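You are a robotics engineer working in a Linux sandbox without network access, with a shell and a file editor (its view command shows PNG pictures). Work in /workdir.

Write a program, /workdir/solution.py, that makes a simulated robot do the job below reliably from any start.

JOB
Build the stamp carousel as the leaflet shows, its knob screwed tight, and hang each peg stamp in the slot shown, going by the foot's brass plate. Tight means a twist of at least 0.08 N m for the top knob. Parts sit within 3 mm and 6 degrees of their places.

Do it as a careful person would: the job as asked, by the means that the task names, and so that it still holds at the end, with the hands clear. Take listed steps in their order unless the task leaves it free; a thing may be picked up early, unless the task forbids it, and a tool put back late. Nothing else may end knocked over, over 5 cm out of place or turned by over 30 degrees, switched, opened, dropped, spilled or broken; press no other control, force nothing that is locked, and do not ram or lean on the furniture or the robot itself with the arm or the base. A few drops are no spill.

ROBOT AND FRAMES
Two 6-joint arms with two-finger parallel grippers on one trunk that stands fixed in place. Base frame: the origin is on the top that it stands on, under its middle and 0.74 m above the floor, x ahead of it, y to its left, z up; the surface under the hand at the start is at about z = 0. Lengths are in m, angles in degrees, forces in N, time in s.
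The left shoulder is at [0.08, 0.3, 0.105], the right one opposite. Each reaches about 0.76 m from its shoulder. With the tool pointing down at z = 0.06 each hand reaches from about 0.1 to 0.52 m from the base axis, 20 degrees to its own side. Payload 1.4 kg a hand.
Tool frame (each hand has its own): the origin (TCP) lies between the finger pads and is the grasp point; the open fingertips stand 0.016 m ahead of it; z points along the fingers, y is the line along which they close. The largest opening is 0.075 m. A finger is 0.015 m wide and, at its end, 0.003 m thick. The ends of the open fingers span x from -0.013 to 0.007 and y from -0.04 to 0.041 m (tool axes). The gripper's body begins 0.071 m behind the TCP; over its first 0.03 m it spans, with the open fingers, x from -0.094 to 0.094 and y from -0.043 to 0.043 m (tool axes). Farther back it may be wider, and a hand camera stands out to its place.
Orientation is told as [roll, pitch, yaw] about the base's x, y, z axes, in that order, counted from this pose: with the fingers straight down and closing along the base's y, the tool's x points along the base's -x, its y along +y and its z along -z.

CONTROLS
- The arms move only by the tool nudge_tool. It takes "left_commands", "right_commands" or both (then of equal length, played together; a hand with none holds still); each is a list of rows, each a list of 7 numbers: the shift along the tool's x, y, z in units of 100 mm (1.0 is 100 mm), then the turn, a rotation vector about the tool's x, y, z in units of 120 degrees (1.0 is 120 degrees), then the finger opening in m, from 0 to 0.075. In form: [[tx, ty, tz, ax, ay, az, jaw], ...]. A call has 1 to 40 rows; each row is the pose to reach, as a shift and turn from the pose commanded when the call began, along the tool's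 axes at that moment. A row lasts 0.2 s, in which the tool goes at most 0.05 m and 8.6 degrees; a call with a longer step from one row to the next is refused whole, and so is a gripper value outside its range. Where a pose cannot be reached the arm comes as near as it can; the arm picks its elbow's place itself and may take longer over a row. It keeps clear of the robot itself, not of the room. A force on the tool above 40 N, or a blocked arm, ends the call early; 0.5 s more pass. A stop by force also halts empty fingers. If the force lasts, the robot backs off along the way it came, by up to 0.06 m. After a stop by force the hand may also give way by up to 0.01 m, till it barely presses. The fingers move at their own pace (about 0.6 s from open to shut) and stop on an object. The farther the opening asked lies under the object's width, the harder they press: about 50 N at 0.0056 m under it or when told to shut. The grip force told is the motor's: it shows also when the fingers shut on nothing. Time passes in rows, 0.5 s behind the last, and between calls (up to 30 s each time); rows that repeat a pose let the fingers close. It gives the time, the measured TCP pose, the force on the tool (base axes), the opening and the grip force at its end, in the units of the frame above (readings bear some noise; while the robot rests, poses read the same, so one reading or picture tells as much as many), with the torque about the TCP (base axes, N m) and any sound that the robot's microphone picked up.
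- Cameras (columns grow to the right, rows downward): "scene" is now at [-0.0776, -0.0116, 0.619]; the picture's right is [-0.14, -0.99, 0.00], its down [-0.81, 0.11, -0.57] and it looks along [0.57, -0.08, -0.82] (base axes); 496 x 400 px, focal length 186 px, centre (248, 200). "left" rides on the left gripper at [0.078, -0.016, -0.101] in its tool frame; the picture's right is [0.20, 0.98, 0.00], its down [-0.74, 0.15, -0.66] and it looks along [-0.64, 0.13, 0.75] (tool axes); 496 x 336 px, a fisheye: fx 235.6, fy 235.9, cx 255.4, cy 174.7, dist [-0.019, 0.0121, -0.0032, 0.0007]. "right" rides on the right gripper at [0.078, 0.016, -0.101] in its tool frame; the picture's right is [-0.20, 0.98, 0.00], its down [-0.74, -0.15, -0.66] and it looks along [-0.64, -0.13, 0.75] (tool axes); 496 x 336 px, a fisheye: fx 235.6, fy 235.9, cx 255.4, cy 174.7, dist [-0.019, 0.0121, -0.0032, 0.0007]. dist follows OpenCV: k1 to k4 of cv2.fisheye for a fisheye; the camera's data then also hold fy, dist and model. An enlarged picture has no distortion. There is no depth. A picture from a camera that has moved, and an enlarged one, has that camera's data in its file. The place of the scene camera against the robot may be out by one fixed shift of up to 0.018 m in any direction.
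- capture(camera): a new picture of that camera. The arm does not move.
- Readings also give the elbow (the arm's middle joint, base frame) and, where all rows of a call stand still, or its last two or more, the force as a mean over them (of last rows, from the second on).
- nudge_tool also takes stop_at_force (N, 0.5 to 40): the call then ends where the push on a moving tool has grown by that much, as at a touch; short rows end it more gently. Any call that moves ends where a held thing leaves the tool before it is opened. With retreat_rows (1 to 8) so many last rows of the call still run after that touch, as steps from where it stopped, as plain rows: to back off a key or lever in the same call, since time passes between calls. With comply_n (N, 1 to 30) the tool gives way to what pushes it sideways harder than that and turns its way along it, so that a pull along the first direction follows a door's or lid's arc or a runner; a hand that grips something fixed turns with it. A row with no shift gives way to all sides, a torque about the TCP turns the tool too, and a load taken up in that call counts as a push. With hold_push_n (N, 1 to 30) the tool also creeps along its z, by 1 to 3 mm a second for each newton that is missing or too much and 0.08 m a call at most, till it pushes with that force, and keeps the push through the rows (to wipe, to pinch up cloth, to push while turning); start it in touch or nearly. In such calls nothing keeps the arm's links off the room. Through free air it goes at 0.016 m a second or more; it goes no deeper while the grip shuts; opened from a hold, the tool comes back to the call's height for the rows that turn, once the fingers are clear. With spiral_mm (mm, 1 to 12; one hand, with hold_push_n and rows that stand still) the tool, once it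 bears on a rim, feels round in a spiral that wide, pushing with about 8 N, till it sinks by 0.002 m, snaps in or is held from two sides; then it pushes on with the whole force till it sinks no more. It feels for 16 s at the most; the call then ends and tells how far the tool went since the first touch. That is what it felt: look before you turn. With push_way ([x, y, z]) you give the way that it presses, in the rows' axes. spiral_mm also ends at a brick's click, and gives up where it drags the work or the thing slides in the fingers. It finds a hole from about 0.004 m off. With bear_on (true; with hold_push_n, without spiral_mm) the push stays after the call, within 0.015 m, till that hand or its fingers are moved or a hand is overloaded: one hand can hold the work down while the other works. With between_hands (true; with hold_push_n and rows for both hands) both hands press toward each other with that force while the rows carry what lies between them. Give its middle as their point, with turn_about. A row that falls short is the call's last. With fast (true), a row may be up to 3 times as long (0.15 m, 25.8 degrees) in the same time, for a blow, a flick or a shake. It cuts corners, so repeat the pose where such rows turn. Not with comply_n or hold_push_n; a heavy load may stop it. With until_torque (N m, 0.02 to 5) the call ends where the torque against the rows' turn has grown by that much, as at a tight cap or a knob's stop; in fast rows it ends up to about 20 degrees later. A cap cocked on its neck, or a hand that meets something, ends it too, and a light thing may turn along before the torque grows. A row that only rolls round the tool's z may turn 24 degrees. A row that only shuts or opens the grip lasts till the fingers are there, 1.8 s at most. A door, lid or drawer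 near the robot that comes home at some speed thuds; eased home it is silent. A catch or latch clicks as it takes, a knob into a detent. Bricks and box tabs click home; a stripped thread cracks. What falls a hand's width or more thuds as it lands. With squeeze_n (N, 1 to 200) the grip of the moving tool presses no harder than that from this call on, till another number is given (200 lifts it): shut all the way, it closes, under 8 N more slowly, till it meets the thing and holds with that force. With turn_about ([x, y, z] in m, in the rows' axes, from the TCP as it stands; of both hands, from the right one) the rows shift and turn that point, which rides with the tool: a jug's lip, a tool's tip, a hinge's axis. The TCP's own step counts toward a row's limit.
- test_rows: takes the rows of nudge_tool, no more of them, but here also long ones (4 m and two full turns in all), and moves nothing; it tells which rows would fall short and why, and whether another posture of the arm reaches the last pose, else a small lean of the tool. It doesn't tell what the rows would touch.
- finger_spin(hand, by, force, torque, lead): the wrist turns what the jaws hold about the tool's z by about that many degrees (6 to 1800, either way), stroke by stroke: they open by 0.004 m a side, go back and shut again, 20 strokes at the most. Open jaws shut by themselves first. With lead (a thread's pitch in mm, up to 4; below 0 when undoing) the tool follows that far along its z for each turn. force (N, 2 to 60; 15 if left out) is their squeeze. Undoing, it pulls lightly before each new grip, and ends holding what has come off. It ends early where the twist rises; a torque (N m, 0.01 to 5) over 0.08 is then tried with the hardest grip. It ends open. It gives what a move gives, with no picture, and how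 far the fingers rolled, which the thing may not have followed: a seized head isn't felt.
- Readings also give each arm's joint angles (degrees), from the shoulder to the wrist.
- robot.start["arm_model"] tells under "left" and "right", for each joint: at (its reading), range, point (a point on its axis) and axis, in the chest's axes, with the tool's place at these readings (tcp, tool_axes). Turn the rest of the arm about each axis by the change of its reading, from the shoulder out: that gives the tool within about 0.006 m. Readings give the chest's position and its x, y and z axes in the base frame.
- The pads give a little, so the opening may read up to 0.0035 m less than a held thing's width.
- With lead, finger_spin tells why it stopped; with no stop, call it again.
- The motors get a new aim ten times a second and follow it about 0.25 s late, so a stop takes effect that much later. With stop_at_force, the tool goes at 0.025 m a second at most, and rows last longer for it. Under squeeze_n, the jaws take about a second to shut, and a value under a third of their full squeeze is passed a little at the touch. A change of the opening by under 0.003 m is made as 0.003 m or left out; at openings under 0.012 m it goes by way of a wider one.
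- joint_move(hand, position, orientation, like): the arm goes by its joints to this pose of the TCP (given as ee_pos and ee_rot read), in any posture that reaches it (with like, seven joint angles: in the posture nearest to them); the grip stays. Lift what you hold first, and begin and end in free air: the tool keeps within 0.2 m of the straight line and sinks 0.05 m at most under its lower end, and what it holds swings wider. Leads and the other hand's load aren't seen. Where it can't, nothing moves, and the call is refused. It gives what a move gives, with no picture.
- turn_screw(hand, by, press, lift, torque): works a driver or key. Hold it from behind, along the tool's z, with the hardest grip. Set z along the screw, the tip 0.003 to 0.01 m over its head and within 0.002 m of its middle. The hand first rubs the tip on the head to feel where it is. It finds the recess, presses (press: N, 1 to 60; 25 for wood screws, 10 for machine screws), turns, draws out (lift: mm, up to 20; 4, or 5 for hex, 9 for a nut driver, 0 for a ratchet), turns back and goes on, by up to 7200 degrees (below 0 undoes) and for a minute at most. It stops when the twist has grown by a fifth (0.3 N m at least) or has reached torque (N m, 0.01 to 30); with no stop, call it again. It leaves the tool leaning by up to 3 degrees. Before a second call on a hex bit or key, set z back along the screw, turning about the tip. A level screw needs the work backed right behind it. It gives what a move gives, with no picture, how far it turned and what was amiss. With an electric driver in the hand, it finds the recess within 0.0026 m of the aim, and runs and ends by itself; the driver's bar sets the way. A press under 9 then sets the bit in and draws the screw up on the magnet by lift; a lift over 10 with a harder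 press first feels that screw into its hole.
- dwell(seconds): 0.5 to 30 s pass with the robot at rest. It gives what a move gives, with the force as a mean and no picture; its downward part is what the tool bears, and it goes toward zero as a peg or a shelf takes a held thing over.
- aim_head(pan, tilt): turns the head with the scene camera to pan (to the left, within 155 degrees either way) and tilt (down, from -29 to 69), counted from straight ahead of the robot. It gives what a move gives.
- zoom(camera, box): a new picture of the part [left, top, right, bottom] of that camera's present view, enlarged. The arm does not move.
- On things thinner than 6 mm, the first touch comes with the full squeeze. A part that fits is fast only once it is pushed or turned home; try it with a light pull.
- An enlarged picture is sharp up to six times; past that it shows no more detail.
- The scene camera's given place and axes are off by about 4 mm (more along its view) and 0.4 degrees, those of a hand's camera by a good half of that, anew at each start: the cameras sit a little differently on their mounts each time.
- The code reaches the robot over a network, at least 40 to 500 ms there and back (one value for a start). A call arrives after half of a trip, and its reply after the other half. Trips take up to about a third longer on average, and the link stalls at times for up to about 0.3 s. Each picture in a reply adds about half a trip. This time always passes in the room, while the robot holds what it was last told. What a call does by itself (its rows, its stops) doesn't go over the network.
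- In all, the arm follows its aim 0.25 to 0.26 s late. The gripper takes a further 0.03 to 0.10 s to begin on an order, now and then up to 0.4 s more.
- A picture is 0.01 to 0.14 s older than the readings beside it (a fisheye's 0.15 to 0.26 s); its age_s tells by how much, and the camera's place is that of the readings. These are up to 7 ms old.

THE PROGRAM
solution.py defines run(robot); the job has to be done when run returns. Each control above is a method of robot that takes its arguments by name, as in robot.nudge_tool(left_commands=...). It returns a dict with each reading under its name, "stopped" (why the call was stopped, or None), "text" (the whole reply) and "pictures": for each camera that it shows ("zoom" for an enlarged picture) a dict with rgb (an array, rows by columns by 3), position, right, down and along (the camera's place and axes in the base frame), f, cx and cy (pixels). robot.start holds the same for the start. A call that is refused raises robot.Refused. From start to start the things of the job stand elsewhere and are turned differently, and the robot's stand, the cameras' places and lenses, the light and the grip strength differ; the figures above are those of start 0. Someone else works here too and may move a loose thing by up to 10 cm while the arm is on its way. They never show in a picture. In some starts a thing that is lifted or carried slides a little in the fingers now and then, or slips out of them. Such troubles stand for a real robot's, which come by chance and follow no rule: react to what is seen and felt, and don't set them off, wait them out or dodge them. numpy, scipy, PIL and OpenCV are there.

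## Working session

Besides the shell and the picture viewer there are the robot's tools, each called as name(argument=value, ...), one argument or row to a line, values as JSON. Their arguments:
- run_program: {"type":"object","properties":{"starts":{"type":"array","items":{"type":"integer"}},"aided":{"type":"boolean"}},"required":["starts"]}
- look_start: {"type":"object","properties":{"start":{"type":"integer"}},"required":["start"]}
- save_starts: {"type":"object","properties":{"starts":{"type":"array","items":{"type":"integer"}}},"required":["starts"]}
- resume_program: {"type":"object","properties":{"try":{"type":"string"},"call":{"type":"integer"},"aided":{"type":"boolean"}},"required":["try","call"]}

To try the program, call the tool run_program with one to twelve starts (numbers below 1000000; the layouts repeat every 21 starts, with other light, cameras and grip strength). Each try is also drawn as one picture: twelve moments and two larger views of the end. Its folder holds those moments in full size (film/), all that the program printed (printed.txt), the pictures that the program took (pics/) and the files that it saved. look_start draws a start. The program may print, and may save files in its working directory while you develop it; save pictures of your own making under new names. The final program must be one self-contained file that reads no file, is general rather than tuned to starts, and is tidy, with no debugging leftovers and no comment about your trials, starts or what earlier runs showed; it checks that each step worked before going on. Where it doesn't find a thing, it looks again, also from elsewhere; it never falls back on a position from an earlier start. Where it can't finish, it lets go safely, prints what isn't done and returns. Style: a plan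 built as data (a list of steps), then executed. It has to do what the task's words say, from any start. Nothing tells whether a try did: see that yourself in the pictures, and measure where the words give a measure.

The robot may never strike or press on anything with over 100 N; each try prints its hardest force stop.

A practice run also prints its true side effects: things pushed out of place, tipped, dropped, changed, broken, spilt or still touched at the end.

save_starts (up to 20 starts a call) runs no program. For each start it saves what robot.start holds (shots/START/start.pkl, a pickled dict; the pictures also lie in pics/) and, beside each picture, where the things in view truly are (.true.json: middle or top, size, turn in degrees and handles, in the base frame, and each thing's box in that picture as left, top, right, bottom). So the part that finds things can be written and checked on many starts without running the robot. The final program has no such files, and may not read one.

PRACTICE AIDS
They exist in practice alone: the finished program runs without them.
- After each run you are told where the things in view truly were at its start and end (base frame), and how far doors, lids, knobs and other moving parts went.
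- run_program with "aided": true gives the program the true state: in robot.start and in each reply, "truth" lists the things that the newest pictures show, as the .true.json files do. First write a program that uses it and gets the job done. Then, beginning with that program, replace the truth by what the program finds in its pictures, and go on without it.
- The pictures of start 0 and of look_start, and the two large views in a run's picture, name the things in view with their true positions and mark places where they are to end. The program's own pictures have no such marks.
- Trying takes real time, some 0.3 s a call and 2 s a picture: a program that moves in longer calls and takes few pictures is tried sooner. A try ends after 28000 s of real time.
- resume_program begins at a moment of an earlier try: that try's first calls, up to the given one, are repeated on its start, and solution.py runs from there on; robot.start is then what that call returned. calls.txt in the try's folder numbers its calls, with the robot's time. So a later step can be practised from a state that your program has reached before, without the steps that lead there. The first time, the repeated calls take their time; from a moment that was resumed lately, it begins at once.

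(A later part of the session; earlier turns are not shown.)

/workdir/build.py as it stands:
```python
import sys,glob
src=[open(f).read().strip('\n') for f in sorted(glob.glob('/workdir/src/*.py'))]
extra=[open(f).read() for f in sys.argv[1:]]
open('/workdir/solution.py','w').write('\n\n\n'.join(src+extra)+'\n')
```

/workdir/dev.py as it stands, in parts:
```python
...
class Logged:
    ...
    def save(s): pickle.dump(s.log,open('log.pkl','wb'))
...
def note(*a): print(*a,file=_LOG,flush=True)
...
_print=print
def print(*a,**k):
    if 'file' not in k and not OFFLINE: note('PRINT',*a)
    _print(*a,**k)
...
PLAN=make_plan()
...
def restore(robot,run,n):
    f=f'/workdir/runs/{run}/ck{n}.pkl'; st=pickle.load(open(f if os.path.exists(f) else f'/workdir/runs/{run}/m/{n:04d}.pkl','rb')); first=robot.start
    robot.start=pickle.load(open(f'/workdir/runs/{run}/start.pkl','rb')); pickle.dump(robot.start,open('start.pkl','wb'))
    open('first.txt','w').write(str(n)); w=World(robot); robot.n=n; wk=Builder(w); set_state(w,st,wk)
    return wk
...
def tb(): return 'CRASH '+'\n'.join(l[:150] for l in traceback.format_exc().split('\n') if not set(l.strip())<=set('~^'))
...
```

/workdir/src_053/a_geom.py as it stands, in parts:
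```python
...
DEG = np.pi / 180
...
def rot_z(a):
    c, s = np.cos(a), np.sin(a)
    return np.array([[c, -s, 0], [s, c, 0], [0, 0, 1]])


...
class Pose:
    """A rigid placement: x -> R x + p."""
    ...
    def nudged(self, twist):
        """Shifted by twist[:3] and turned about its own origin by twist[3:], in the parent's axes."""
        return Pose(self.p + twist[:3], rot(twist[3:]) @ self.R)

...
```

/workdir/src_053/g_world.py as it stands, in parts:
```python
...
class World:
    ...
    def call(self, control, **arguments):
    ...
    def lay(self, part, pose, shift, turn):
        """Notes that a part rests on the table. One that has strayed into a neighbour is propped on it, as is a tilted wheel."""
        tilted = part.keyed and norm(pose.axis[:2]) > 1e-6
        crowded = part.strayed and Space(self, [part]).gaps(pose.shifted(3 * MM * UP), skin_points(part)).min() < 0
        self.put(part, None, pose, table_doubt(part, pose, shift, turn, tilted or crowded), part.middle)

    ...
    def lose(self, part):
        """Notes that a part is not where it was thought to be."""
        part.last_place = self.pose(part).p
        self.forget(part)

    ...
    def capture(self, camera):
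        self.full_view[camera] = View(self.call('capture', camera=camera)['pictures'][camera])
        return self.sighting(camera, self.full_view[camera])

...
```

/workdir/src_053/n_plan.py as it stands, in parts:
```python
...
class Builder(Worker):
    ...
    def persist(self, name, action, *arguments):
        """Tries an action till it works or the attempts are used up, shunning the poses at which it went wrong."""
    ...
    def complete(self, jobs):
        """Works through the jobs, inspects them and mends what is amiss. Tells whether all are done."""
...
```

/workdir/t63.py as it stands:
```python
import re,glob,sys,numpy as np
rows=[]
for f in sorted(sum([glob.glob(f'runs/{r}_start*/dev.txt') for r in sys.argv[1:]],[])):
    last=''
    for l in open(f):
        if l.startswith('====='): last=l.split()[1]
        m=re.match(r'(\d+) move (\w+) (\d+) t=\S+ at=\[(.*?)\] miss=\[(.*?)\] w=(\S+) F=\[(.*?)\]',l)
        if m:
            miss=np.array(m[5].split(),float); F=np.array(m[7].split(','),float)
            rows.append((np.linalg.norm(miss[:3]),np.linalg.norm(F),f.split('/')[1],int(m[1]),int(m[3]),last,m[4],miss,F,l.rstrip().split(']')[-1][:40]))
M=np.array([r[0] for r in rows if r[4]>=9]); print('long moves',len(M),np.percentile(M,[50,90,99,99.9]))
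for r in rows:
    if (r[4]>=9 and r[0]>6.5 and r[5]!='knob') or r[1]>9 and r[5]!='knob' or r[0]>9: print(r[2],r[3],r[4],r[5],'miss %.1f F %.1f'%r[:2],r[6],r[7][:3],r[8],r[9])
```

run_program(
  starts=[153,163,164,165,166,167,168,169,170,171,172,173],
)

```text
start 153: the program ran to its end; ended at 988 s after 571 calls; force stops 0; side effects: none; picture: runs/053_start153/film.png
truly, at the start (base frame, m): carousel foot middle [0.32, 0.022, 0.073], turned -101.0 degrees; brass collar middle [0.462, 0.242, 0.004], turned -169.0 degrees; spindle sleeve middle [0.436, 0.138, 0.018], turned 166.0 degrees; large slotted wheel middle [0.414, -0.198, 0.009], turned -87.0 degrees; spindle sleeve middle [0.497, 0.005, 0.018], turned 162.0 degrees; small slotted wheel middle [0.156, 0.004, 0.009], turned -77.0 degrees; brass collar middle [0.397, 0.262, 0.004], turned 173.0 degrees; large red peg stamp middle [0.253, 0.18, 0.027], turned -150.0 degrees; large orange peg stamp middle [0.389, 0.215, 0.027], turned -175.0 degrees; large yellow peg stamp middle [0.199, 0.257, 0.027], turned -151.0 degrees; large green peg stamp middle [0.346, 0.122, 0.027], turned 167.0 degrees; large teal peg stamp middle [0.196, 0.11, 0.027], turned -171.0 degrees; large blue peg stamp middle [0.332, 0.189, 0.027], turned -143.0 degrees; large purple peg stamp middle [0.145, 0.135, 0.027], turned 164.0 degrees; large pink peg stamp middle [0.286, 0.28, 0.027], turned -163.0 degrees; small white peg stamp middle [0.168, -0.197, 0.024], turned 163.0 degrees
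truly, at the end (base frame, m): carousel foot middle [0.278, -0.062, 0.073], turned -106.0 degrees; brass collar middle [0.279, -0.062, 0.132], turned 136.0 degrees; spindle sleeve middle [0.279, -0.062, 0.092], turned 131.0 degrees; large slotted wheel middle [0.278, -0.062, 0.065], turned -106.0 degrees; small slotted wheel middle [0.278, -0.062, 0.119], turned -105.0 degrees; large red peg stamp middle [0.214, -0.069, 0.053], turned -123.0 degrees; large orange peg stamp middle [0.238, -0.113, 0.053], turned 97.0 degrees; large yellow peg stamp middle [0.287, -0.127, 0.053], turned 114.0 degrees; large green peg stamp middle [0.33, -0.103, 0.053], turned 59.0 degrees; large teal peg stamp middle [0.344, -0.055, 0.053], turned 106.0 degrees; large blue peg stamp middle [0.319, -0.011, 0.053], turned 129.0 degrees; large purple peg stamp middle [0.271, 0.003, 0.053], turned 111.0 degrees; large pink peg stamp middle [0.228, -0.021, 0.053], turned 148.0 degrees; small white peg stamp middle [0.243, -0.051, 0.109], turned -154.0 degrees; small black peg stamp middle [0.268, -0.098, 0.109], turned -85.0 degrees; small grey peg stamp middle [0.315, -0.072, 0.109], turned -168.0 degrees
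The carousel is built.

start 163: the program ran to its end; ended at 1019 s after 576 calls; force stops 0; side effects: none; picture: runs/053_start163/film.png
truly, at the start (base frame, m): carousel foot middle [0.328, 0.027, 0.073], turned -84.0 degrees; brass collar middle [0.518, 0.264, 0.004], turned -169.0 degrees; spindle sleeve middle [0.354, 0.193, 0.018], turned -179.0 degrees; large slotted wheel middle [0.419, -0.179, 0.009], turned -86.0 degrees; spindle sleeve middle [0.498, -0.01, 0.018], turned 155.0 degrees; small slotted wheel middle [0.199, -0.114, 0.009], turned -83.0 degrees; brass collar middle [0.492, 0.122, 0.004], turned -170.0 degrees; large red peg stamp middle [0.248, 0.193, 0.027], turned -154.0 degrees; large orange peg stamp middle [0.419, 0.209, 0.027], turned -160.0 degrees; large yellow peg stamp middle [0.364, 0.241, 0.027], turned -164.0 degrees; large green peg stamp middle [0.442, 0.03, 0.027], turned 174.0 degrees; large teal peg stamp middle [0.295, 0.13, 0.027], turned 149.0 degrees; large blue peg stamp middle [0.368, 0.123, 0.027], turned 158.0 degrees; large purple peg stamp middle [0.261, 0.26, 0.027], turned -144.0 degrees; large pink peg stamp middle [0.194, 0.252, 0.027], turned -173.0 degrees; small white peg stamp middle [0.265, -0.204, 0.024], turned 165.0 degrees
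truly, at the end (base frame, m): carousel foot middle [0.328, 0.027, 0.073], turned -84.0 degrees; brass collar middle [0.328, 0.027, 0.132], turned 146.0 degrees; large slotted wheel middle [0.327, 0.027, 0.065], turned -84.0 degrees; small slotted wheel middle [0.328, 0.027, 0.119], turned -84.0 degrees; large red peg stamp middle [0.27, -0.005, 0.053], turned -115.0 degrees; large orange peg stamp middle [0.309, -0.036, 0.053], turned 133.0 degrees; large yellow peg stamp middle [0.359, -0.031, 0.053], turned 154.0 degrees; large green peg stamp middle [0.39, 0.009, 0.053], turned -102.0 degrees; large teal peg stamp middle [0.385, 0.058, 0.053], turned -142.0 degrees; large blue peg stamp middle [0.346, 0.089, 0.053], turned 172.0 degrees; large purple peg stamp middle [0.296, 0.084, 0.053], turned 146.0 degrees; large pink peg stamp middle [0.265, 0.046, 0.053], turned 160.0 degrees; small white peg stamp middle [0.29, 0.022, 0.109], turned 162.0 degrees; small black peg stamp middle [0.331, -0.01, 0.109], turned -50.0 degrees; small grey peg stamp middle [0.365, 0.031, 0.109], turned -116.0 degrees; small brown peg stamp middle [0.323, 0.064, 0.109], turned -159.0 degrees
The carousel is built.

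start 164: the program ran to its end; ended at 1263 s after 606 calls; force stops 0; side effects: none; picture: runs/053_start164/film.png
truly, at the start (base frame, m): carousel foot middle [0.323, 0.032, 0.073], turned -88.0 degrees; brass collar middle [0.472, 0.147, 0.004], turned -179.0 degrees; spindle sleeve middle [0.378, 0.159, 0.018], turned 167.0 degrees; large slotted wheel middle [0.426, -0.175, 0.009], turned -90.0 degrees; spindle sleeve middle [0.491, 0.07, 0.018], turned -158.0 degrees; small slotted wheel middle [0.229, -0.133, 0.009], turned -74.0 degrees; brass collar middle [0.486, 0.214, 0.004], turned -156.0 degrees; large red peg stamp middle [0.16, 0.064, 0.027], turned 168.0 degrees; large orange peg stamp middle [0.403, 0.243, 0.027], turned 151.0 degrees; large yellow peg stamp middle [0.155, 0.285, 0.027], turned -178.0 degrees; large green peg stamp middle [0.211, 0.057, 0.027], turned -158.0 degrees; large teal peg stamp middle [0.241, 0.149, 0.027], turned 162.0 degrees; large blue peg stamp middle [0.301, 0.132, 0.027], turned 155.0 degrees; large purple peg stamp middle [0.165, 0.123, 0.027], turned 164.0 degrees; large pink peg stamp middle [0.267, 0.201, 0.027], turned 163.0 degrees; small white peg stamp middle [0.287, -0.229, 0.024], turned 174.0 degrees
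truly, at the end (base frame, m): carousel foot middle [0.323, 0.032, 0.073], turned -89.0 degrees; large slotted wheel middle [0.323, 0.032, 0.065], turned -88.0 degrees; small slotted wheel middle [0.324, 0.032, 0.119], turned -88.0 degrees; brass collar middle [0.323, 0.032, 0.132], turned 165.0 degrees; large red peg stamp middle [0.264, 0.004, 0.053], turned 111.0 degrees; large orange peg stamp middle [0.301, -0.029, 0.053], turned 71.0 degrees; large yellow peg stamp middle [0.35, -0.028, 0.053], turned 76.0 degrees; large green peg stamp middle [0.385, 0.01, 0.053], turned -127.0 degrees; large teal peg stamp middle [0.383, 0.059, 0.053], turned -162.0 degrees; large blue peg stamp middle [0.345, 0.094, 0.053], turned 136.0 degrees; large purple peg stamp middle [0.295, 0.092, 0.053], turned 139.0 degrees; large pink peg stamp middle [0.261, 0.056, 0.053], turned 163.0 degrees; small white peg stamp middle [0.286, 0.03, 0.109], turned 167.0 degrees; small black peg stamp middle [0.324, -0.005, 0.109], turned -162.0 degrees; small grey peg stamp middle [0.361, 0.033, 0.109], turned 5.0 degrees; small brown peg stamp middle [0.322, 0.069, 0.109], turned -160.0 degrees
the small black stamp: black has slipped out of the fingers
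The carousel is built.

start 165: the program ran to its end; ended at 1187 s after 679 calls; force stops 0; side effects: none; picture: runs/053_start165/film.png
truly, at the start (base frame, m): carousel foot middle [0.313, 0.013, 0.073], turned -85.0 degrees; brass collar middle [0.397, 0.287, 0.004], turned 174.0 degrees; spindle sleeve middle [0.431, 0.19, 0.018], turned 171.0 degrees; large slotted wheel middle [0.417, -0.216, 0.009], turned -100.0 degrees; spindle sleeve middle [0.484, 0.068, 0.018], turned 149.0 degrees; small slotted wheel middle [0.153, -0.064, 0.009], turned -109.0 degrees; brass collar middle [0.483, 0.166, 0.004], turned -161.0 degrees; large red peg stamp middle [0.164, 0.092, 0.027], turned -151.0 degrees; large orange peg stamp middle [0.377, 0.219, 0.027], turned -179.0 degrees; large yellow peg stamp middle [0.189, 0.291, 0.027], turned 168.0 degrees; large green peg stamp middle [0.331, 0.119, 0.027], turned 161.0 degrees; large teal peg stamp middle [0.179, 0.039, 0.027], turned -161.0 degrees; large blue peg stamp middle [0.265, 0.13, 0.027], turned 164.0 degrees; large purple peg stamp middle [0.214, 0.211, 0.027], turned 148.0 degrees; large pink peg stamp middle [0.468, 0.249, 0.027], turned 154.0 degrees; small white peg stamp middle [0.287, -0.235, 0.024], turned 170.0 degrees
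truly, at the end (base frame, m): carousel foot middle [0.275, -0.054, 0.073], turned -84.0 degrees; brass collar middle [0.275, -0.054, 0.132], turned 59.0 degrees; spindle sleeve middle [0.275, -0.054, 0.092], turned 138.0 degrees; large slotted wheel middle [0.275, -0.054, 0.065], turned 7.0 degrees; small slotted wheel middle [0.275, -0.054, 0.119], turned -84.0 degrees; large red peg stamp middle [0.218, -0.086, 0.053], turned 158.0 degrees; large orange peg stamp middle [0.258, -0.117, 0.053], turned 94.0 degrees; large yellow peg stamp middle [0.307, -0.111, 0.053], turned 46.0 degrees; large green peg stamp middle [0.338, -0.072, 0.053], turned 75.0 degrees; large blue peg stamp middle [0.292, 0.009, 0.053], turned 100.0 degrees; large purple peg stamp middle [0.243, 0.003, 0.053], turned 87.0 degrees; large pink peg stamp middle [0.212, -0.036, 0.053], turned 118.0 degrees; small white peg stamp middle [0.238, -0.057, 0.109], turned 125.0 degrees; small black peg stamp middle [0.278, -0.091, 0.109], turned -85.0 degrees; small grey peg stamp middle [0.312, -0.05, 0.109], turned -143.0 degrees; small brown peg stamp middle [0.271, -0.017, 0.109], turned 168.0 degrees
the large wheel: lwheel has slipped out of the fingers
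the large orange stamp: brown has slipped out of the fingers
the small white stamp: white has slipped out of the fingers
The carousel is built.

start 166: the program ran to its end; ended at 971 s after 579 calls; force stops 0; side effects: none; picture: runs/053_start166/film.png
truly, at the start (base frame, m): carousel foot middle [0.345, 0.029, 0.073], turned -99.0 degrees; brass collar middle [0.511, 0.271, 0.004], turned 177.0 degrees; spindle sleeve middle [0.301, 0.21, 0.018], turned 158.0 degrees; large slotted wheel middle [0.417, -0.196, 0.009], turned -88.0 degrees; spindle sleeve middle [0.37, 0.192, 0.018], turned -168.0 degrees; small slotted wheel middle [0.144, -0.059, 0.009], turned -100.0 degrees; brass collar middle [0.409, 0.271, 0.004], turned 165.0 degrees; large red peg stamp middle [0.202, 0.114, 0.027], turned -180.0 degrees; large orange peg stamp middle [0.354, 0.24, 0.027], turned 168.0 degrees; large yellow peg stamp middle [0.139, 0.272, 0.027], turned 160.0 degrees; large green peg stamp middle [0.345, 0.127, 0.027], turned -170.0 degrees; large teal peg stamp middle [0.227, 0.063, 0.027], turned -153.0 degrees; large blue peg stamp middle [0.245, 0.178, 0.027], turned -176.0 degrees; large purple peg stamp middle [0.189, 0.198, 0.027], turned 159.0 degrees; large pink peg stamp middle [0.305, 0.282, 0.027], turned -169.0 degrees; small white peg stamp middle [0.27, -0.137, 0.024], turned 166.0 degrees
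truly, at the end (base frame, m): carousel foot middle [0.345, 0.029, 0.073], turned -99.0 degrees; brass collar middle [0.345, 0.029, 0.132], turned 128.0 degrees; spindle sleeve middle [0.345, 0.029, 0.092], turned 138.0 degrees; large slotted wheel middle [0.345, 0.029, 0.065], turned -99.0 degrees; small slotted wheel middle [0.345, 0.029, 0.119], turned -99.0 degrees; large red peg stamp middle [0.281, 0.013, 0.053], turned 124.0 degrees; large orange peg stamp middle [0.311, -0.027, 0.053], turned 76.0 degrees; large yellow peg stamp middle [0.361, -0.034, 0.053], turned -17.0 degrees; large green peg stamp middle [0.401, -0.004, 0.053], turned -100.0 degrees; large teal peg stamp middle [0.408, 0.044, 0.053], turned -119.0 degrees; large blue peg stamp middle [0.378, 0.085, 0.053], turned 113.0 degrees; large purple peg stamp middle [0.33, 0.093, 0.053], turned 93.0 degrees; large pink peg stamp middle [0.289, 0.064, 0.053], turned 150.0 degrees; small white peg stamp middle [0.308, 0.035, 0.109], turned -142.0 degrees; small black peg stamp middle [0.338, -0.008, 0.109], turned -98.0 degrees; small grey peg stamp middle [0.382, 0.023, 0.109], turned -109.0 degrees
The carousel is built.

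start 167: the program ran to its end; ended at 1185 s after 608 calls; force stops 0; side effects: none; picture: runs/053_start167/film.png
truly, at the start (base frame, m): carousel foot middle [0.333, 0.019, 0.073], turned -100.0 degrees; brass collar middle [0.467, 0.236, 0.004], turned 173.0 degrees; spindle sleeve middle [0.397, 0.2, 0.018], turned 163.0 degrees; large slotted wheel middle [0.436, -0.226, 0.009], turned -88.0 degrees; spindle sleeve middle [0.445, 0.054, 0.018], turned -144.0 degrees; small slotted wheel middle [0.15, -0.064, 0.009], turned -71.0 degrees; brass collar middle [0.463, 0.189, 0.004], turned 171.0 degrees; large red peg stamp middle [0.229, 0.077, 0.027], turned 147.0 degrees; large orange peg stamp middle [0.407, 0.276, 0.027], turned 170.0 degrees; large yellow peg stamp middle [0.227, 0.295, 0.027], turned -167.0 degrees; large green peg stamp middle [0.351, 0.127, 0.027], turned 156.0 degrees; large teal peg stamp middle [0.234, 0.151, 0.027], turned -150.0 degrees; large blue peg stamp middle [0.316, 0.182, 0.027], turned 149.0 degrees; large purple peg stamp middle [0.297, 0.233, 0.027], turned 173.0 degrees; large pink peg stamp middle [0.244, 0.207, 0.027], turned -158.0 degrees; small white peg stamp middle [0.295, -0.191, 0.024], turned -161.0 degrees
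truly, at the end (base frame, m): carousel foot middle [0.333, 0.019, 0.073], turned -100.0 degrees; brass collar middle [0.333, 0.019, 0.132], turned 123.0 degrees; spindle sleeve middle [0.333, 0.019, 0.092], turned 137.0 degrees; large slotted wheel middle [0.334, 0.02, 0.065], turned -9.0 degrees; small slotted wheel middle [0.333, 0.019, 0.119], turned -10.0 degrees; large red peg stamp middle [0.27, 0.004, 0.053], turned 100.0 degrees; large orange peg stamp middle [0.3, -0.036, 0.053], turned 68.0 degrees; large yellow peg stamp middle [0.349, -0.044, 0.053], turned 57.0 degrees; large green peg stamp middle [0.389, -0.015, 0.053], turned -135.0 degrees; large teal peg stamp middle [0.397, 0.034, 0.053], turned -127.0 degrees; large blue peg stamp middle [0.368, 0.075, 0.053], turned 77.0 degrees; large purple peg stamp middle [0.319, 0.083, 0.053], turned 116.0 degrees; large pink peg stamp middle [0.278, 0.054, 0.053], turned 180.0 degrees; small white peg stamp middle [0.297, 0.026, 0.109], turned 179.0 degrees; small black peg stamp middle [0.327, -0.018, 0.109], turned -100.0 degrees; small grey peg stamp middle [0.37, 0.013, 0.109], turned -128.0 degrees
The carousel is built.

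start 168: the program ran to its end; ended at 1154 s after 579 calls; force stops 0; side effects: none; picture: runs/053_start168/film.png
truly, at the start (base frame, m): carousel foot middle [0.327, 0.029, 0.073], turned -89.0 degrees; brass collar middle [0.494, 0.284, 0.004], turned -178.0 degrees; spindle sleeve middle [0.445, 0.148, 0.018], turned -152.0 degrees; large slotted wheel middle [0.417, -0.214, 0.009], turned -84.0 degrees; spindle sleeve middle [0.414, 0.102, 0.018], turned 164.0 degrees; small slotted wheel middle [0.175, -0.101, 0.009], turned -64.0 degrees; brass collar middle [0.399, 0.263, 0.004], turned -164.0 degrees; large red peg stamp middle [0.181, 0.091, 0.027], turned -163.0 degrees; large orange peg stamp middle [0.335, 0.23, 0.027], turned -166.0 degrees; large yellow peg stamp middle [0.191, 0.216, 0.027], turned -179.0 degrees; large green peg stamp middle [0.34, 0.122, 0.027], turned -167.0 degrees; large teal peg stamp middle [0.273, 0.153, 0.027], turned -179.0 degrees; large blue peg stamp middle [0.352, 0.177, 0.027], turned 171.0 degrees; large purple peg stamp middle [0.275, 0.259, 0.027], turned 169.0 degrees; large pink peg stamp middle [0.33, 0.279, 0.027], turned 178.0 degrees; small white peg stamp middle [0.286, -0.186, 0.024], turned 172.0 degrees
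truly, at the end (base frame, m): carousel foot middle [0.327, 0.029, 0.073], turned -89.0 degrees; brass collar middle [0.327, 0.029, 0.132], turned 63.0 degrees; large slotted wheel middle [0.327, 0.028, 0.065], turned -89.0 degrees; small slotted wheel middle [0.327, 0.029, 0.119], turned -89.0 degrees; large red peg stamp middle [0.268, 0.002, 0.053], turned 152.0 degrees; large orange peg stamp middle [0.304, -0.033, 0.053], turned 113.0 degrees; large yellow peg stamp middle [0.354, -0.031, 0.053], turned 124.0 degrees; large green peg stamp middle [0.388, 0.005, 0.053], turned -148.0 degrees; large teal peg stamp middle [0.387, 0.054, 0.053], turned -154.0 degrees; large blue peg stamp middle [0.351, 0.089, 0.053], turned 91.0 degrees; large purple peg stamp middle [0.301, 0.088, 0.053], turned 103.0 degrees; large pink peg stamp middle [0.267, 0.053, 0.053], turned 158.0 degrees; small white peg stamp middle [0.289, 0.028, 0.109], turned 164.0 degrees; small black peg stamp middle [0.327, -0.008, 0.109], turned -127.0 degrees; small grey peg stamp middle [0.364, 0.029, 0.109], turned -134.0 degrees; small brown peg stamp middle [0.326, 0.066, 0.109], turned -159.0 degrees
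The carousel is built.

start 169: the program ran to its end; ended at 998 s after 599 calls; force stops 0; side effects: none; picture: runs/053_start169/film.png
truly, at the start (base frame, m): carousel foot middle [0.331, 0.022, 0.073], turned -82.0 degrees; brass collar middle [0.482, 0.215, 0.004], turned -162.0 degrees; spindle sleeve middle [0.403, 0.204, 0.018], turned -167.0 degrees; large slotted wheel middle [0.418, -0.216, 0.009], turned -98.0 degrees; spindle sleeve middle [0.491, 0.016, 0.018], turned 146.0 degrees; small slotted wheel middle [0.14, -0.038, 0.009], turned -107.0 degrees; brass collar middle [0.418, 0.247, 0.004], turned -168.0 degrees; large red peg stamp middle [0.221, 0.101, 0.027], turned -159.0 degrees; large orange peg stamp middle [0.328, 0.24, 0.027], turned -179.0 degrees; large yellow peg stamp middle [0.214, 0.264, 0.027], turned 170.0 degrees; large green peg stamp middle [0.343, 0.141, 0.027], turned -176.0 degrees; large teal peg stamp middle [0.167, 0.071, 0.027], turned 167.0 degrees; large blue peg stamp middle [0.336, 0.189, 0.027], turned 169.0 degrees; large purple peg stamp middle [0.216, 0.208, 0.027], turned 150.0 degrees; large pink peg stamp middle [0.284, 0.158, 0.027], turned 171.0 degrees; small white peg stamp middle [0.281, -0.207, 0.024], turned 171.0 degrees
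truly, at the end (base frame, m): carousel foot middle [0.33, 0.022, 0.073], turned -82.0 degrees; brass collar middle [0.33, 0.022, 0.132], turned 156.0 degrees; spindle sleeve middle [0.331, 0.022, 0.092], turned 162.0 degrees; large slotted wheel middle [0.33, 0.022, 0.065], turned -82.0 degrees; small slotted wheel middle [0.33, 0.022, 0.119], turned -82.0 degrees; large red peg stamp middle [0.274, -0.012, 0.053], turned 162.0 degrees; large orange peg stamp middle [0.315, -0.042, 0.053], turned 106.0 degrees; large yellow peg stamp middle [0.364, -0.034, 0.053], turned 101.0 degrees; large green peg stamp middle [0.393, 0.006, 0.053], turned -117.0 degrees; large blue peg stamp middle [0.346, 0.085, 0.053], turned 85.0 degrees; large purple peg stamp middle [0.296, 0.077, 0.053], turned 101.0 degrees; large pink peg stamp middle [0.267, 0.038, 0.053], turned -173.0 degrees; small white peg stamp middle [0.293, 0.016, 0.109], turned 159.0 degrees; small black peg stamp middle [0.335, -0.015, 0.109], turned -103.0 degrees; small grey peg stamp middle [0.367, 0.027, 0.109], turned -133.0 degrees; small brown peg stamp middle [0.324, 0.059, 0.109], turned -170.0 degrees
the large green stamp: green not found in its place
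The carousel is built.

start 170: the program ran to its end; ended at 1132 s after 592 calls; force stops 0; side effects: none; picture: runs/053_start170/film.png
truly, at the start (base frame, m): carousel foot middle [0.349, 0.012, 0.073], turned -84.0 degrees; brass collar middle [0.488, 0.283, 0.004], turned 179.0 degrees; spindle sleeve middle [0.485, 0.1, 0.018], turned 168.0 degrees; large slotted wheel middle [0.405, -0.22, 0.009], turned -91.0 degrees; spindle sleeve middle [0.441, 0.042, 0.018], turned -170.0 degrees; small slotted wheel middle [0.144, -0.004, 0.009], turned -114.0 degrees; brass collar middle [0.407, 0.212, 0.004], turned 171.0 degrees; large red peg stamp middle [0.223, 0.12, 0.027], turned -170.0 degrees; large orange peg stamp middle [0.378, 0.269, 0.027], turned 166.0 degrees; large yellow peg stamp middle [0.261, 0.288, 0.027], turned 149.0 degrees; large green peg stamp middle [0.329, 0.134, 0.027], turned -163.0 degrees; large teal peg stamp middle [0.278, 0.166, 0.027], turned -177.0 degrees; large blue peg stamp middle [0.319, 0.225, 0.027], turned 157.0 degrees; large purple peg stamp middle [0.159, 0.129, 0.027], turned -149.0 degrees; large pink peg stamp middle [0.319, 0.304, 0.027], turned 176.0 degrees; small white peg stamp middle [0.271, -0.231, 0.024], turned 159.0 degrees
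truly, at the end (base frame, m): carousel foot middle [0.349, 0.012, 0.073], turned -85.0 degrees; brass collar middle [0.348, 0.012, 0.132], turned 55.0 degrees; spindle sleeve middle [0.349, 0.012, 0.092], turned 138.0 degrees; large slotted wheel middle [0.349, 0.012, 0.065], turned -84.0 degrees; small slotted wheel middle [0.349, 0.012, 0.119], turned -85.0 degrees; large red peg stamp middle [0.292, -0.019, 0.053], turned 149.0 degrees; large orange peg stamp middle [0.33, -0.051, 0.053], turned 69.0 degrees; large yellow peg stamp middle [0.38, -0.045, 0.053], turned 38.0 degrees; large green peg stamp middle [0.412, -0.006, 0.053], turned -137.0 degrees; large blue peg stamp middle [0.368, 0.075, 0.053], turned 71.0 degrees; large purple peg stamp middle [0.318, 0.07, 0.053], turned -170.0 degrees; large pink peg stamp middle [0.287, 0.032, 0.053], turned 70.0 degrees; small white peg stamp middle [0.311, 0.009, 0.109], turned 154.0 degrees; small black peg stamp middle [0.351, -0.025, 0.109], turned 18.0 degrees; small grey peg stamp middle [0.386, 0.015, 0.109], turned -75.0 degrees; small brown peg stamp middle [0.345, 0.049, 0.109], turned 156.0 degrees
The carousel is built.

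start 171: the program ran to its end; ended at 1009 s after 584 calls; force stops 0; side effects: none; picture: runs/053_start171/film.png
truly, at the start (base frame, m): carousel foot middle [0.34, 0.037, 0.073], turned -91.0 degrees; brass collar middle [0.497, 0.301, 0.004], turned 155.0 degrees; spindle sleeve middle [0.415, 0.201, 0.018], turned -160.0 degrees; large slotted wheel middle [0.419, -0.228, 0.009], turned -90.0 degrees; spindle sleeve middle [0.498, 0.11, 0.018], turned 154.0 degrees; small slotted wheel middle [0.171, 0.001, 0.009], turned -73.0 degrees; brass collar middle [0.467, 0.173, 0.004], turned -169.0 degrees; large red peg stamp middle [0.167, 0.112, 0.027], turned -165.0 degrees; large orange peg stamp middle [0.265, 0.173, 0.027], turned 179.0 degrees; large yellow peg stamp middle [0.223, 0.298, 0.027], turned 163.0 degrees; large green peg stamp middle [0.445, 0.014, 0.027], turned 171.0 degrees; large teal peg stamp middle [0.218, 0.132, 0.027], turned 168.0 degrees; large blue peg stamp middle [0.364, 0.224, 0.027], turned 164.0 degrees; large purple peg stamp middle [0.356, 0.133, 0.027], turned 176.0 degrees; large pink peg stamp middle [0.427, 0.278, 0.027], turned -177.0 degrees; small white peg stamp middle [0.25, -0.161, 0.024], turned -174.0 degrees
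truly, at the end (base frame, m): carousel foot middle [0.34, 0.037, 0.073], turned -91.0 degrees; brass collar middle [0.34, 0.038, 0.132], turned 73.0 degrees; large slotted wheel middle [0.341, 0.037, 0.065], turned -91.0 degrees; small slotted wheel middle [0.34, 0.038, 0.119], turned -91.0 degrees; large red peg stamp middle [0.28, 0.013, 0.053], turned 137.0 degrees; large orange peg stamp middle [0.315, -0.022, 0.053], turned 174.0 degrees; large yellow peg stamp middle [0.365, -0.023, 0.053], turned 66.0 degrees; large green peg stamp middle [0.401, 0.012, 0.053], turned 158.0 degrees; large teal peg stamp middle [0.402, 0.061, 0.053], turned -160.0 degrees; large blue peg stamp middle [0.366, 0.098, 0.053], turned 71.0 degrees; large purple peg stamp middle [0.318, 0.098, 0.053], turned -142.0 degrees; large pink peg stamp middle [0.281, 0.064, 0.053], turned 159.0 degrees; small white peg stamp middle [0.303, 0.038, 0.109], turned -106.0 degrees; small black peg stamp middle [0.339, 0.0, 0.109], turned -20.0 degrees; small grey peg stamp middle [0.378, 0.037, 0.109], turned -92.0 degrees; small brown peg stamp middle [0.341, 0.075, 0.109], turned -111.0 degrees
the lower collar: sleeve2 not found in its place
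The carousel is built.

start 172: the program ran to its end; ended at 1172 s after 575 calls; force stops 0; side effects: none; picture: runs/053_start172/film.png
truly, at the start (base frame, m): carousel foot middle [0.325, 0.025, 0.073], turned -86.0 degrees; brass collar middle [0.478, 0.172, 0.004], turned 171.0 degrees; spindle sleeve middle [0.371, 0.136, 0.018], turned -178.0 degrees; large slotted wheel middle [0.42, -0.197, 0.009], turned -90.0 degrees; spindle sleeve middle [0.499, -0.027, 0.018], turned -145.0 degrees; small slotted wheel middle [0.162, -0.057, 0.009], turned -119.0 degrees; brass collar middle [0.444, 0.233, 0.004], turned 150.0 degrees; large red peg stamp middle [0.212, 0.076, 0.027], turned 154.0 degrees; large orange peg stamp middle [0.208, 0.14, 0.027], turned 165.0 degrees; large yellow peg stamp middle [0.207, 0.255, 0.027], turned -155.0 degrees; large green peg stamp middle [0.462, 0.049, 0.027], turned 146.0 degrees; large teal peg stamp middle [0.264, 0.149, 0.027], turned -176.0 degrees; large blue peg stamp middle [0.356, 0.192, 0.027], turned 179.0 degrees; large purple peg stamp middle [0.284, 0.214, 0.027], turned 147.0 degrees; large pink peg stamp middle [0.335, 0.29, 0.027], turned 161.0 degrees; small white peg stamp middle [0.249, -0.161, 0.024], turned -156.0 degrees
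truly, at the end (base frame, m): carousel foot middle [0.325, 0.025, 0.073], turned -86.0 degrees; large slotted wheel middle [0.325, 0.025, 0.065], turned -86.0 degrees; spindle sleeve middle [0.325, 0.025, 0.092], turned -121.0 degrees; small slotted wheel middle [0.325, 0.025, 0.119], turned -86.0 degrees; brass collar middle [0.325, 0.025, 0.132], turned 127.0 degrees; large red peg stamp middle [0.267, -0.005, 0.053], turned 109.0 degrees; large orange peg stamp middle [0.304, -0.037, 0.053], turned -140.0 degrees; large yellow peg stamp middle [0.355, -0.033, 0.053], turned 131.0 degrees; large green peg stamp middle [0.387, 0.005, 0.053], turned 169.0 degrees; large teal peg stamp middle [0.383, 0.055, 0.053], turned -149.0 degrees; large blue peg stamp middle [0.345, 0.087, 0.053], turned 102.0 degrees; large purple peg stamp middle [0.296, 0.084, 0.053], turned 105.0 degrees; large pink peg stamp middle [0.263, 0.046, 0.053], turned 71.0 degrees; small white peg stamp middle [0.288, 0.021, 0.109], turned 178.0 degrees; small black peg stamp middle [0.327, -0.013, 0.109], turned -110.0 degrees; small grey peg stamp middle [0.362, 0.028, 0.109], turned -166.0 degrees
the large orange stamp: orange not found in its place
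The carousel is built.

start 173: the program ran to its end; ended at 1081 s after 584 calls; force stops 0; side effects: none; picture: runs/053_start173/film.png
truly, at the start (base frame, m): carousel foot middle [0.326, 0.022, 0.073], turned -84.0 degrees; brass collar middle [0.461, 0.22, 0.004], turned -179.0 degrees; spindle sleeve middle [0.427, 0.17, 0.018], turned 175.0 degrees; large slotted wheel middle [0.425, -0.188, 0.009], turned -95.0 degrees; spindle sleeve middle [0.492, 0.007, 0.018], turned 157.0 degrees; small slotted wheel middle [0.167, -0.051, 0.009], turned -99.0 degrees; brass collar middle [0.391, 0.243, 0.004], turned -146.0 degrees; large red peg stamp middle [0.204, 0.071, 0.027], turned 145.0 degrees; large orange peg stamp middle [0.259, 0.191, 0.027], turned -153.0 degrees; large yellow peg stamp middle [0.171, 0.176, 0.027], turned -177.0 degrees; large green peg stamp middle [0.344, 0.125, 0.027], turned -174.0 degrees; large teal peg stamp middle [0.249, 0.14, 0.027], turned -176.0 degrees; large blue peg stamp middle [0.338, 0.232, 0.027], turned 160.0 degrees; large purple peg stamp middle [0.341, 0.179, 0.027], turned -161.0 degrees; large pink peg stamp middle [0.229, 0.298, 0.027], turned 155.0 degrees; small white peg stamp middle [0.218, -0.151, 0.024], turned -172.0 degrees
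truly, at the end (base frame, m): carousel foot middle [0.326, 0.021, 0.073], turned -84.0 degrees; brass collar middle [0.326, 0.021, 0.132], turned 148.0 degrees; large slotted wheel middle [0.326, 0.021, 0.065], turned -84.0 degrees; small slotted wheel middle [0.326, 0.021, 0.119], turned -85.0 degrees; large red peg stamp middle [0.269, -0.01, 0.053], turned 104.0 degrees; large orange peg stamp middle [0.309, -0.042, 0.053], turned 149.0 degrees; large yellow peg stamp middle [0.358, -0.036, 0.053], turned 142.0 degrees; large green peg stamp middle [0.389, 0.003, 0.053], turned -80.0 degrees; large teal peg stamp middle [0.383, 0.053, 0.053], turned -136.0 degrees; large blue peg stamp middle [0.345, 0.084, 0.053], turned 65.0 degrees; large purple peg stamp middle [0.295, 0.078, 0.053], turned 159.0 degrees; large pink peg stamp middle [0.264, 0.04, 0.053], turned 68.0 degrees; small white peg stamp middle [0.289, 0.018, 0.109], turned 173.0 degrees; small black peg stamp middle [0.329, -0.016, 0.109], turned -119.0 degrees; small grey peg stamp middle [0.363, 0.025, 0.109], turned -128.0 degrees; small brown peg stamp middle [0.322, 0.058, 0.109], turned 161.0 degrees
The carousel is built.
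```

```bash
cd /workdir && fs=$(for d in runs/053_start*; do ls $d/pics/*zoom.png | sort -t/ -k4 -n | tail -1; done); python3 mont.py o.png 6 0.55 $fs; python3 t63.py 053 | head -20; for s in 153 165; do grep -n "^find\|PRINT" runs/053_start$s/dev.txt | cut -c1-150 | head -8; grep -m1 -n "=====" runs/053_start$s/dev.txt; done; grep CHECKPOINT runs/053_start153/dev.txt | sed -n 10,16p; tail -2 runs/052_start153/calls.txt
```

```text
long moves 1533 [ 1.2328828   2.68736953  4.27803192 38.86072105]
053_start164 387 13 black miss 77.0 F 1.3 270.6 -72.7 149.  [62.1 36.9 26.6] [0.4 0.5 1.1]  stopped in row 9 (right hand): the held
053_start165 400 18 white miss 138.2 F 0.4  271.8 -162.9  109.9 [-63.4 105.1  63.5] [-0.3 -0.1 -0.3]  stopped in row 6 (right hand): the held
3:find scene zoom foot:0.86 lwheel:0.96 swheel:0.90 red:0.90 orange:0.94 yellow:0.96 green:0.96 teal:0.98 blue:0.95 purple:0.98 pink:0.94 brown:0.93 b
37:find scene zoom foot:0.87@[280.6 -64.9   0. ][0. 0. 1.]
615:PRINT The carousel is built.
42:===== collar1 left tilt 22 spin 90 cost 9.9/0.6 at [400.6 259.1   0. ] out [0. 0. 0.]
3:find scene zoom foot:0.87 lwheel:0.95 swheel:0.92 red:0.93 orange:0.92 yellow:0.95 green:0.96 teal:0.97 blue:0.97 purple:0.98 pink:0.92 brown:0.98 b
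37:find scene zoom foot:0.88@[282.4 -51.7   0. ][0. 0. 1.]
106:PRINT the large wheel: lwheel has slipped out of the fingers
112:find scene zoom lwheel:0.99@[ 425.2 -213.9    0. ][0. 0. 1.]
325:PRINT the large orange stamp: brown has slipped out of the fingers
331:find scene zoom brown:0.86@[ 389.1 -277.1   10.6][ 1.  -0.1 -0.1]
425:PRINT the small white stamp: white has slipped out of the fingers
431:find scene zoom white:0.98@[ 251.8 -185.3   10.6][-0.9  0.3 -0.1]
42:===== collar2 left tilt 28 spin 0 cost 6.5/0.0 at [490.4 169.3   0. ] out [0. 0. 0.]
CHECKPOINT 219 the large blue stamp
CHECKPOINT 239 the large orange stamp
CHECKPOINT 259 the large yellow stamp
CHECKPOINT 279 the large pink stamp
CHECKPOINT 282 the inspection
CHECKPOINT 306 the upper sleeve
CHECKPOINT 333 the small wheel
261 413.9 s zoom
262 425.7 s nudge_tool
```

View /workdir/o.png

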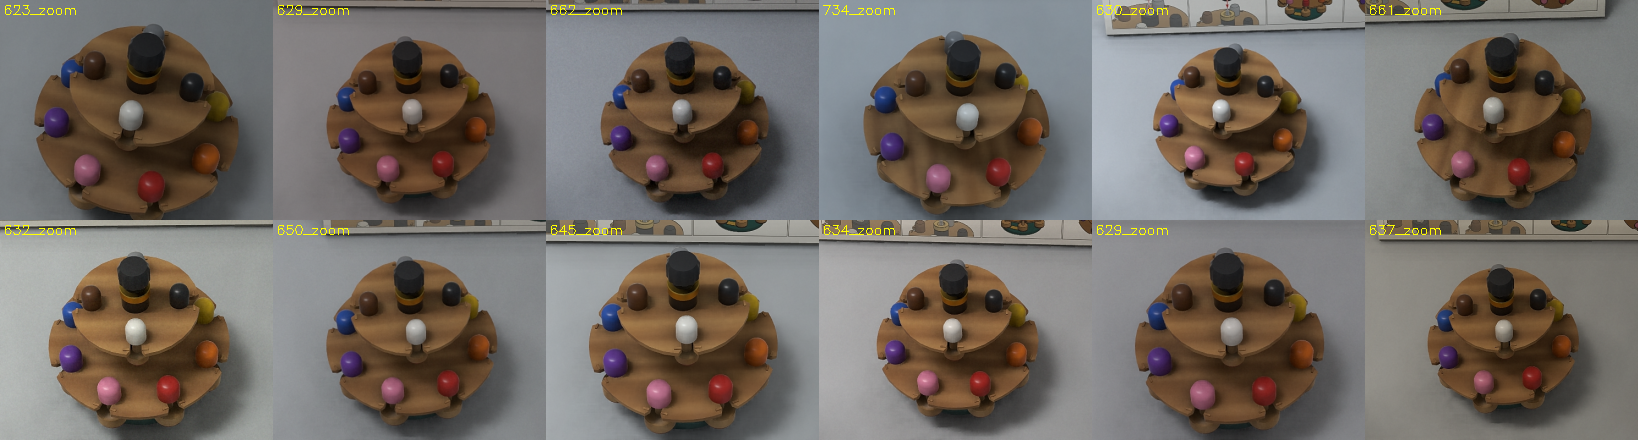

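```bash
cd /workdir && for s in 153 165; do sed -n 1,9p runs/053_start$s/dev.txt | cut -c1-170; done; cat > exp23.py <<'EOF'
def run(robot):
    robot=Logged(robot)
    try:
        k=restore(robot,'053_start153',282); w=k.world; robot.n=262; open('first.txt','w').write('262')
        w.lay(w.foot,Pose([0.320,0.022,0],rot_z(-191*DEG)),2,2); w.lose(w.parts['yellow'])
        job=PLAN[3][2]; job.done=False; job.part=None
        w.call('dwell',seconds=0.5)
        for a in k.arms: a.command=a.reading.nudged(-a.droop)
        w.capture('scene'); k.persist('recover',k.recover); k.complete(PLAN[3]); k.persist('clearing the hands',k.wind_up); print(job.done)
    except Exception: note(tb()); _print('CRASH')
    finally: robot.save()
EOF
python3 build.py dev.py exp23.py
```

```text
2 move left 12 t=4.2 at=[220.1 360.6 251.9] miss=[-0.1 -0.6 -1.9 -0.2 -0.  -0.1] w=75.0 F=[-0.1, -0.5, -0.1] T=[0.01, 0.03, 0.0]  
3 move right 12 t=7.3 at=[ 219.2 -360.4  248.4] miss=[0.8 0.4 1.6 0.  0.1 0. ] w=75.0 F=[0.5, 0.0, -0.3] T=[-0.01, 0.01, 0.03]  
find scene zoom foot:0.86 lwheel:0.96 swheel:0.90 red:0.90 orange:0.94 yellow:0.96 green:0.96 teal:0.98 blue:0.95 purple:0.98 pink:0.94 brown:0.93 black:0.96 grey:0.97 wh
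11 move left 10 t=21.9 at=[239.1 219.3 189.9] miss=[ 0.9  0.7  0.1  0.1 -0.1  0.2] w=75.0 F=[-0.3, 0.4, 0.8] T=[0.0, 0.02, -0.02]  
12 see left full n=66 low= dtool=[0. 0. 0. 0. 0. 0.]
12 see left full n=297 low= dtool=[-1.9 -5.5  2.  -2.  -1.6  1.5]
13 move left 8 t=24.9 at=[390.4 179.1 189.7] miss=[-0.3  0.9  0.4 -0.3  0.1 -0.1] w=75.0 F=[-0.7, -0.2, -0.1] T=[0.03, -0.02, 0.0]  
14 see left full n=64 low= dtool=[ 0.2 -0.   0.1 -0.1 -0.1  0. ]
14 see left full n=225 low= dtool=[ 1.8  1.9 -1.6 -0.1  0.1  0.2]
2 move left 12 t=4.3 at=[220.2 359.7 249.6] miss=[-0.2  0.3  0.4 -0.2 -0.  -0.1] w=74.9 F=[-0.4, -0.5, 0.2] T=[0.01, 0.04, 0.0]  
3 move right 12 t=7.4 at=[ 220.2 -361.2  248.3] miss=[-0.2  1.2  1.7  0.1 -0.1  0.2] w=74.9 F=[0.3, 0.9, 0.5] T=[0.02, -0.02, -0.01]  
find scene zoom foot:0.87 lwheel:0.95 swheel:0.92 red:0.93 orange:0.92 yellow:0.95 green:0.96 teal:0.97 blue:0.97 purple:0.98 pink:0.92 brown:0.98 black:0.96 grey:0.98 wh
11 move left 10 t=22.6 at=[239.3 219.  191.7] miss=[ 0.7  1.  -1.7  0.3  0.1  0.1] w=74.9 F=[-0.7, 0.2, 0.1] T=[-0.03, 0.05, -0.02]  
12 see left full n=67 low= dtool=[0. 0. 0. 0. 0. 0.]
12 see left full n=265 low= dtool=[ 3.   3.7  1.1 -0.5 -0.4  1.9]
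13 move left 8 t=25.8 at=[390.7 179.3 189.9] miss=[-0.7  0.7  0.1  0.1 -0.1  0.1] w=74.9 F=[0.2, 0.5, 0.1] T=[0.02, 0.0, 0.02]  
14 see left full n=66 low= dtool=[ 0.2  0.  -0.2  0.  -0.   0. ]
14 see left full n=273 low= dtool=[ 1.1  0.1  0.4 -0.1  0.2  0. ]
```

resume_program(
  try="052_start153",
  call=262,
)

```text
start 153: the program ran to its end; ended at 686 s after 210 calls; force stops 0; side effects: none; picture: runs/054_start153/film.png
truly, at the start (base frame, m): carousel foot middle [0.32, 0.022, 0.073], turned -101.0 degrees; brass collar middle [0.462, 0.242, 0.004], turned -169.0 degrees; spindle sleeve middle [0.436, 0.138, 0.018], turned 166.0 degrees; large slotted wheel middle [0.414, -0.198, 0.009], turned -87.0 degrees; spindle sleeve middle [0.497, 0.005, 0.018], turned 162.0 degrees; small slotted wheel middle [0.156, 0.004, 0.009], turned -77.0 degrees; brass collar middle [0.397, 0.262, 0.004], turned 173.0 degrees; large red peg stamp middle [0.253, 0.18, 0.027], turned -150.0 degrees; large orange peg stamp middle [0.389, 0.215, 0.027], turned -175.0 degrees; large yellow peg stamp middle [0.199, 0.257, 0.027], turned -151.0 degrees; large green peg stamp middle [0.346, 0.122, 0.027], turned 167.0 degrees; large teal peg stamp middle [0.196, 0.11, 0.027], turned -171.0 degrees; large blue peg stamp middle [0.332, 0.189, 0.027], turned -143.0 degrees; large purple peg stamp middle [0.145, 0.135, 0.027], turned 164.0 degrees; large pink peg stamp middle [0.286, 0.28, 0.027], turned -163.0 degrees; small white peg stamp middle [0.168, -0.197, 0.024], turned 163.0 degrees
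truly, at the end (base frame, m): carousel foot middle [0.32, 0.022, 0.073], turned -101.0 degrees; brass collar middle [0.462, 0.242, 0.004], turned -169.0 degrees; large slotted wheel middle [0.32, 0.022, 0.065], turned -101.0 degrees; spindle sleeve middle [0.497, 0.005, 0.018], turned 162.0 degrees; small slotted wheel middle [0.156, 0.004, 0.009], turned -77.0 degrees; large red peg stamp middle [0.256, 0.009, 0.053], turned -108.0 degrees; large orange peg stamp middle [0.284, -0.033, 0.053], turned 91.0 degrees; large yellow peg stamp middle [0.334, -0.042, 0.053], turned -164.0 degrees; large green peg stamp middle [0.375, -0.013, 0.053], turned -117.0 degrees; large teal peg stamp middle [0.384, 0.035, 0.053], turned -140.0 degrees; large blue peg stamp middle [0.356, 0.077, 0.053], turned -96.0 degrees; large purple peg stamp middle [0.306, 0.086, 0.053], turned 127.0 degrees; large pink peg stamp middle [0.265, 0.057, 0.053], turned 153.0 degrees; small white peg stamp middle [0.168, -0.197, 0.024], turned 163.0 degrees; small black peg stamp middle [0.262, -0.337, 0.024], turned -159.0 degrees; small grey peg stamp middle [0.271, -0.195, 0.024], turned -153.0 degrees
the large yellow stamp: yellow is not in the fingers
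the large yellow stamp: yellow is not under the hand
the large yellow stamp: yellow is not under the hand
the large yellow stamp: yellow is not in the fingers
the large yellow stamp: yellow is not under the hand
the large yellow stamp: yellow is not in the fingers
the large yellow stamp: yellow is not under the hand
the large yellow stamp: yellow is not in the fingers
the large yellow stamp: yellow is not under the hand
the large yellow stamp: yellow is not under the hand
the large yellow stamp: yellow is not under the hand
the large yellow stamp: yellow is not under the hand
the large yellow stamp: a part is not found
the large yellow stamp: yellow was hard to set aside
True
```

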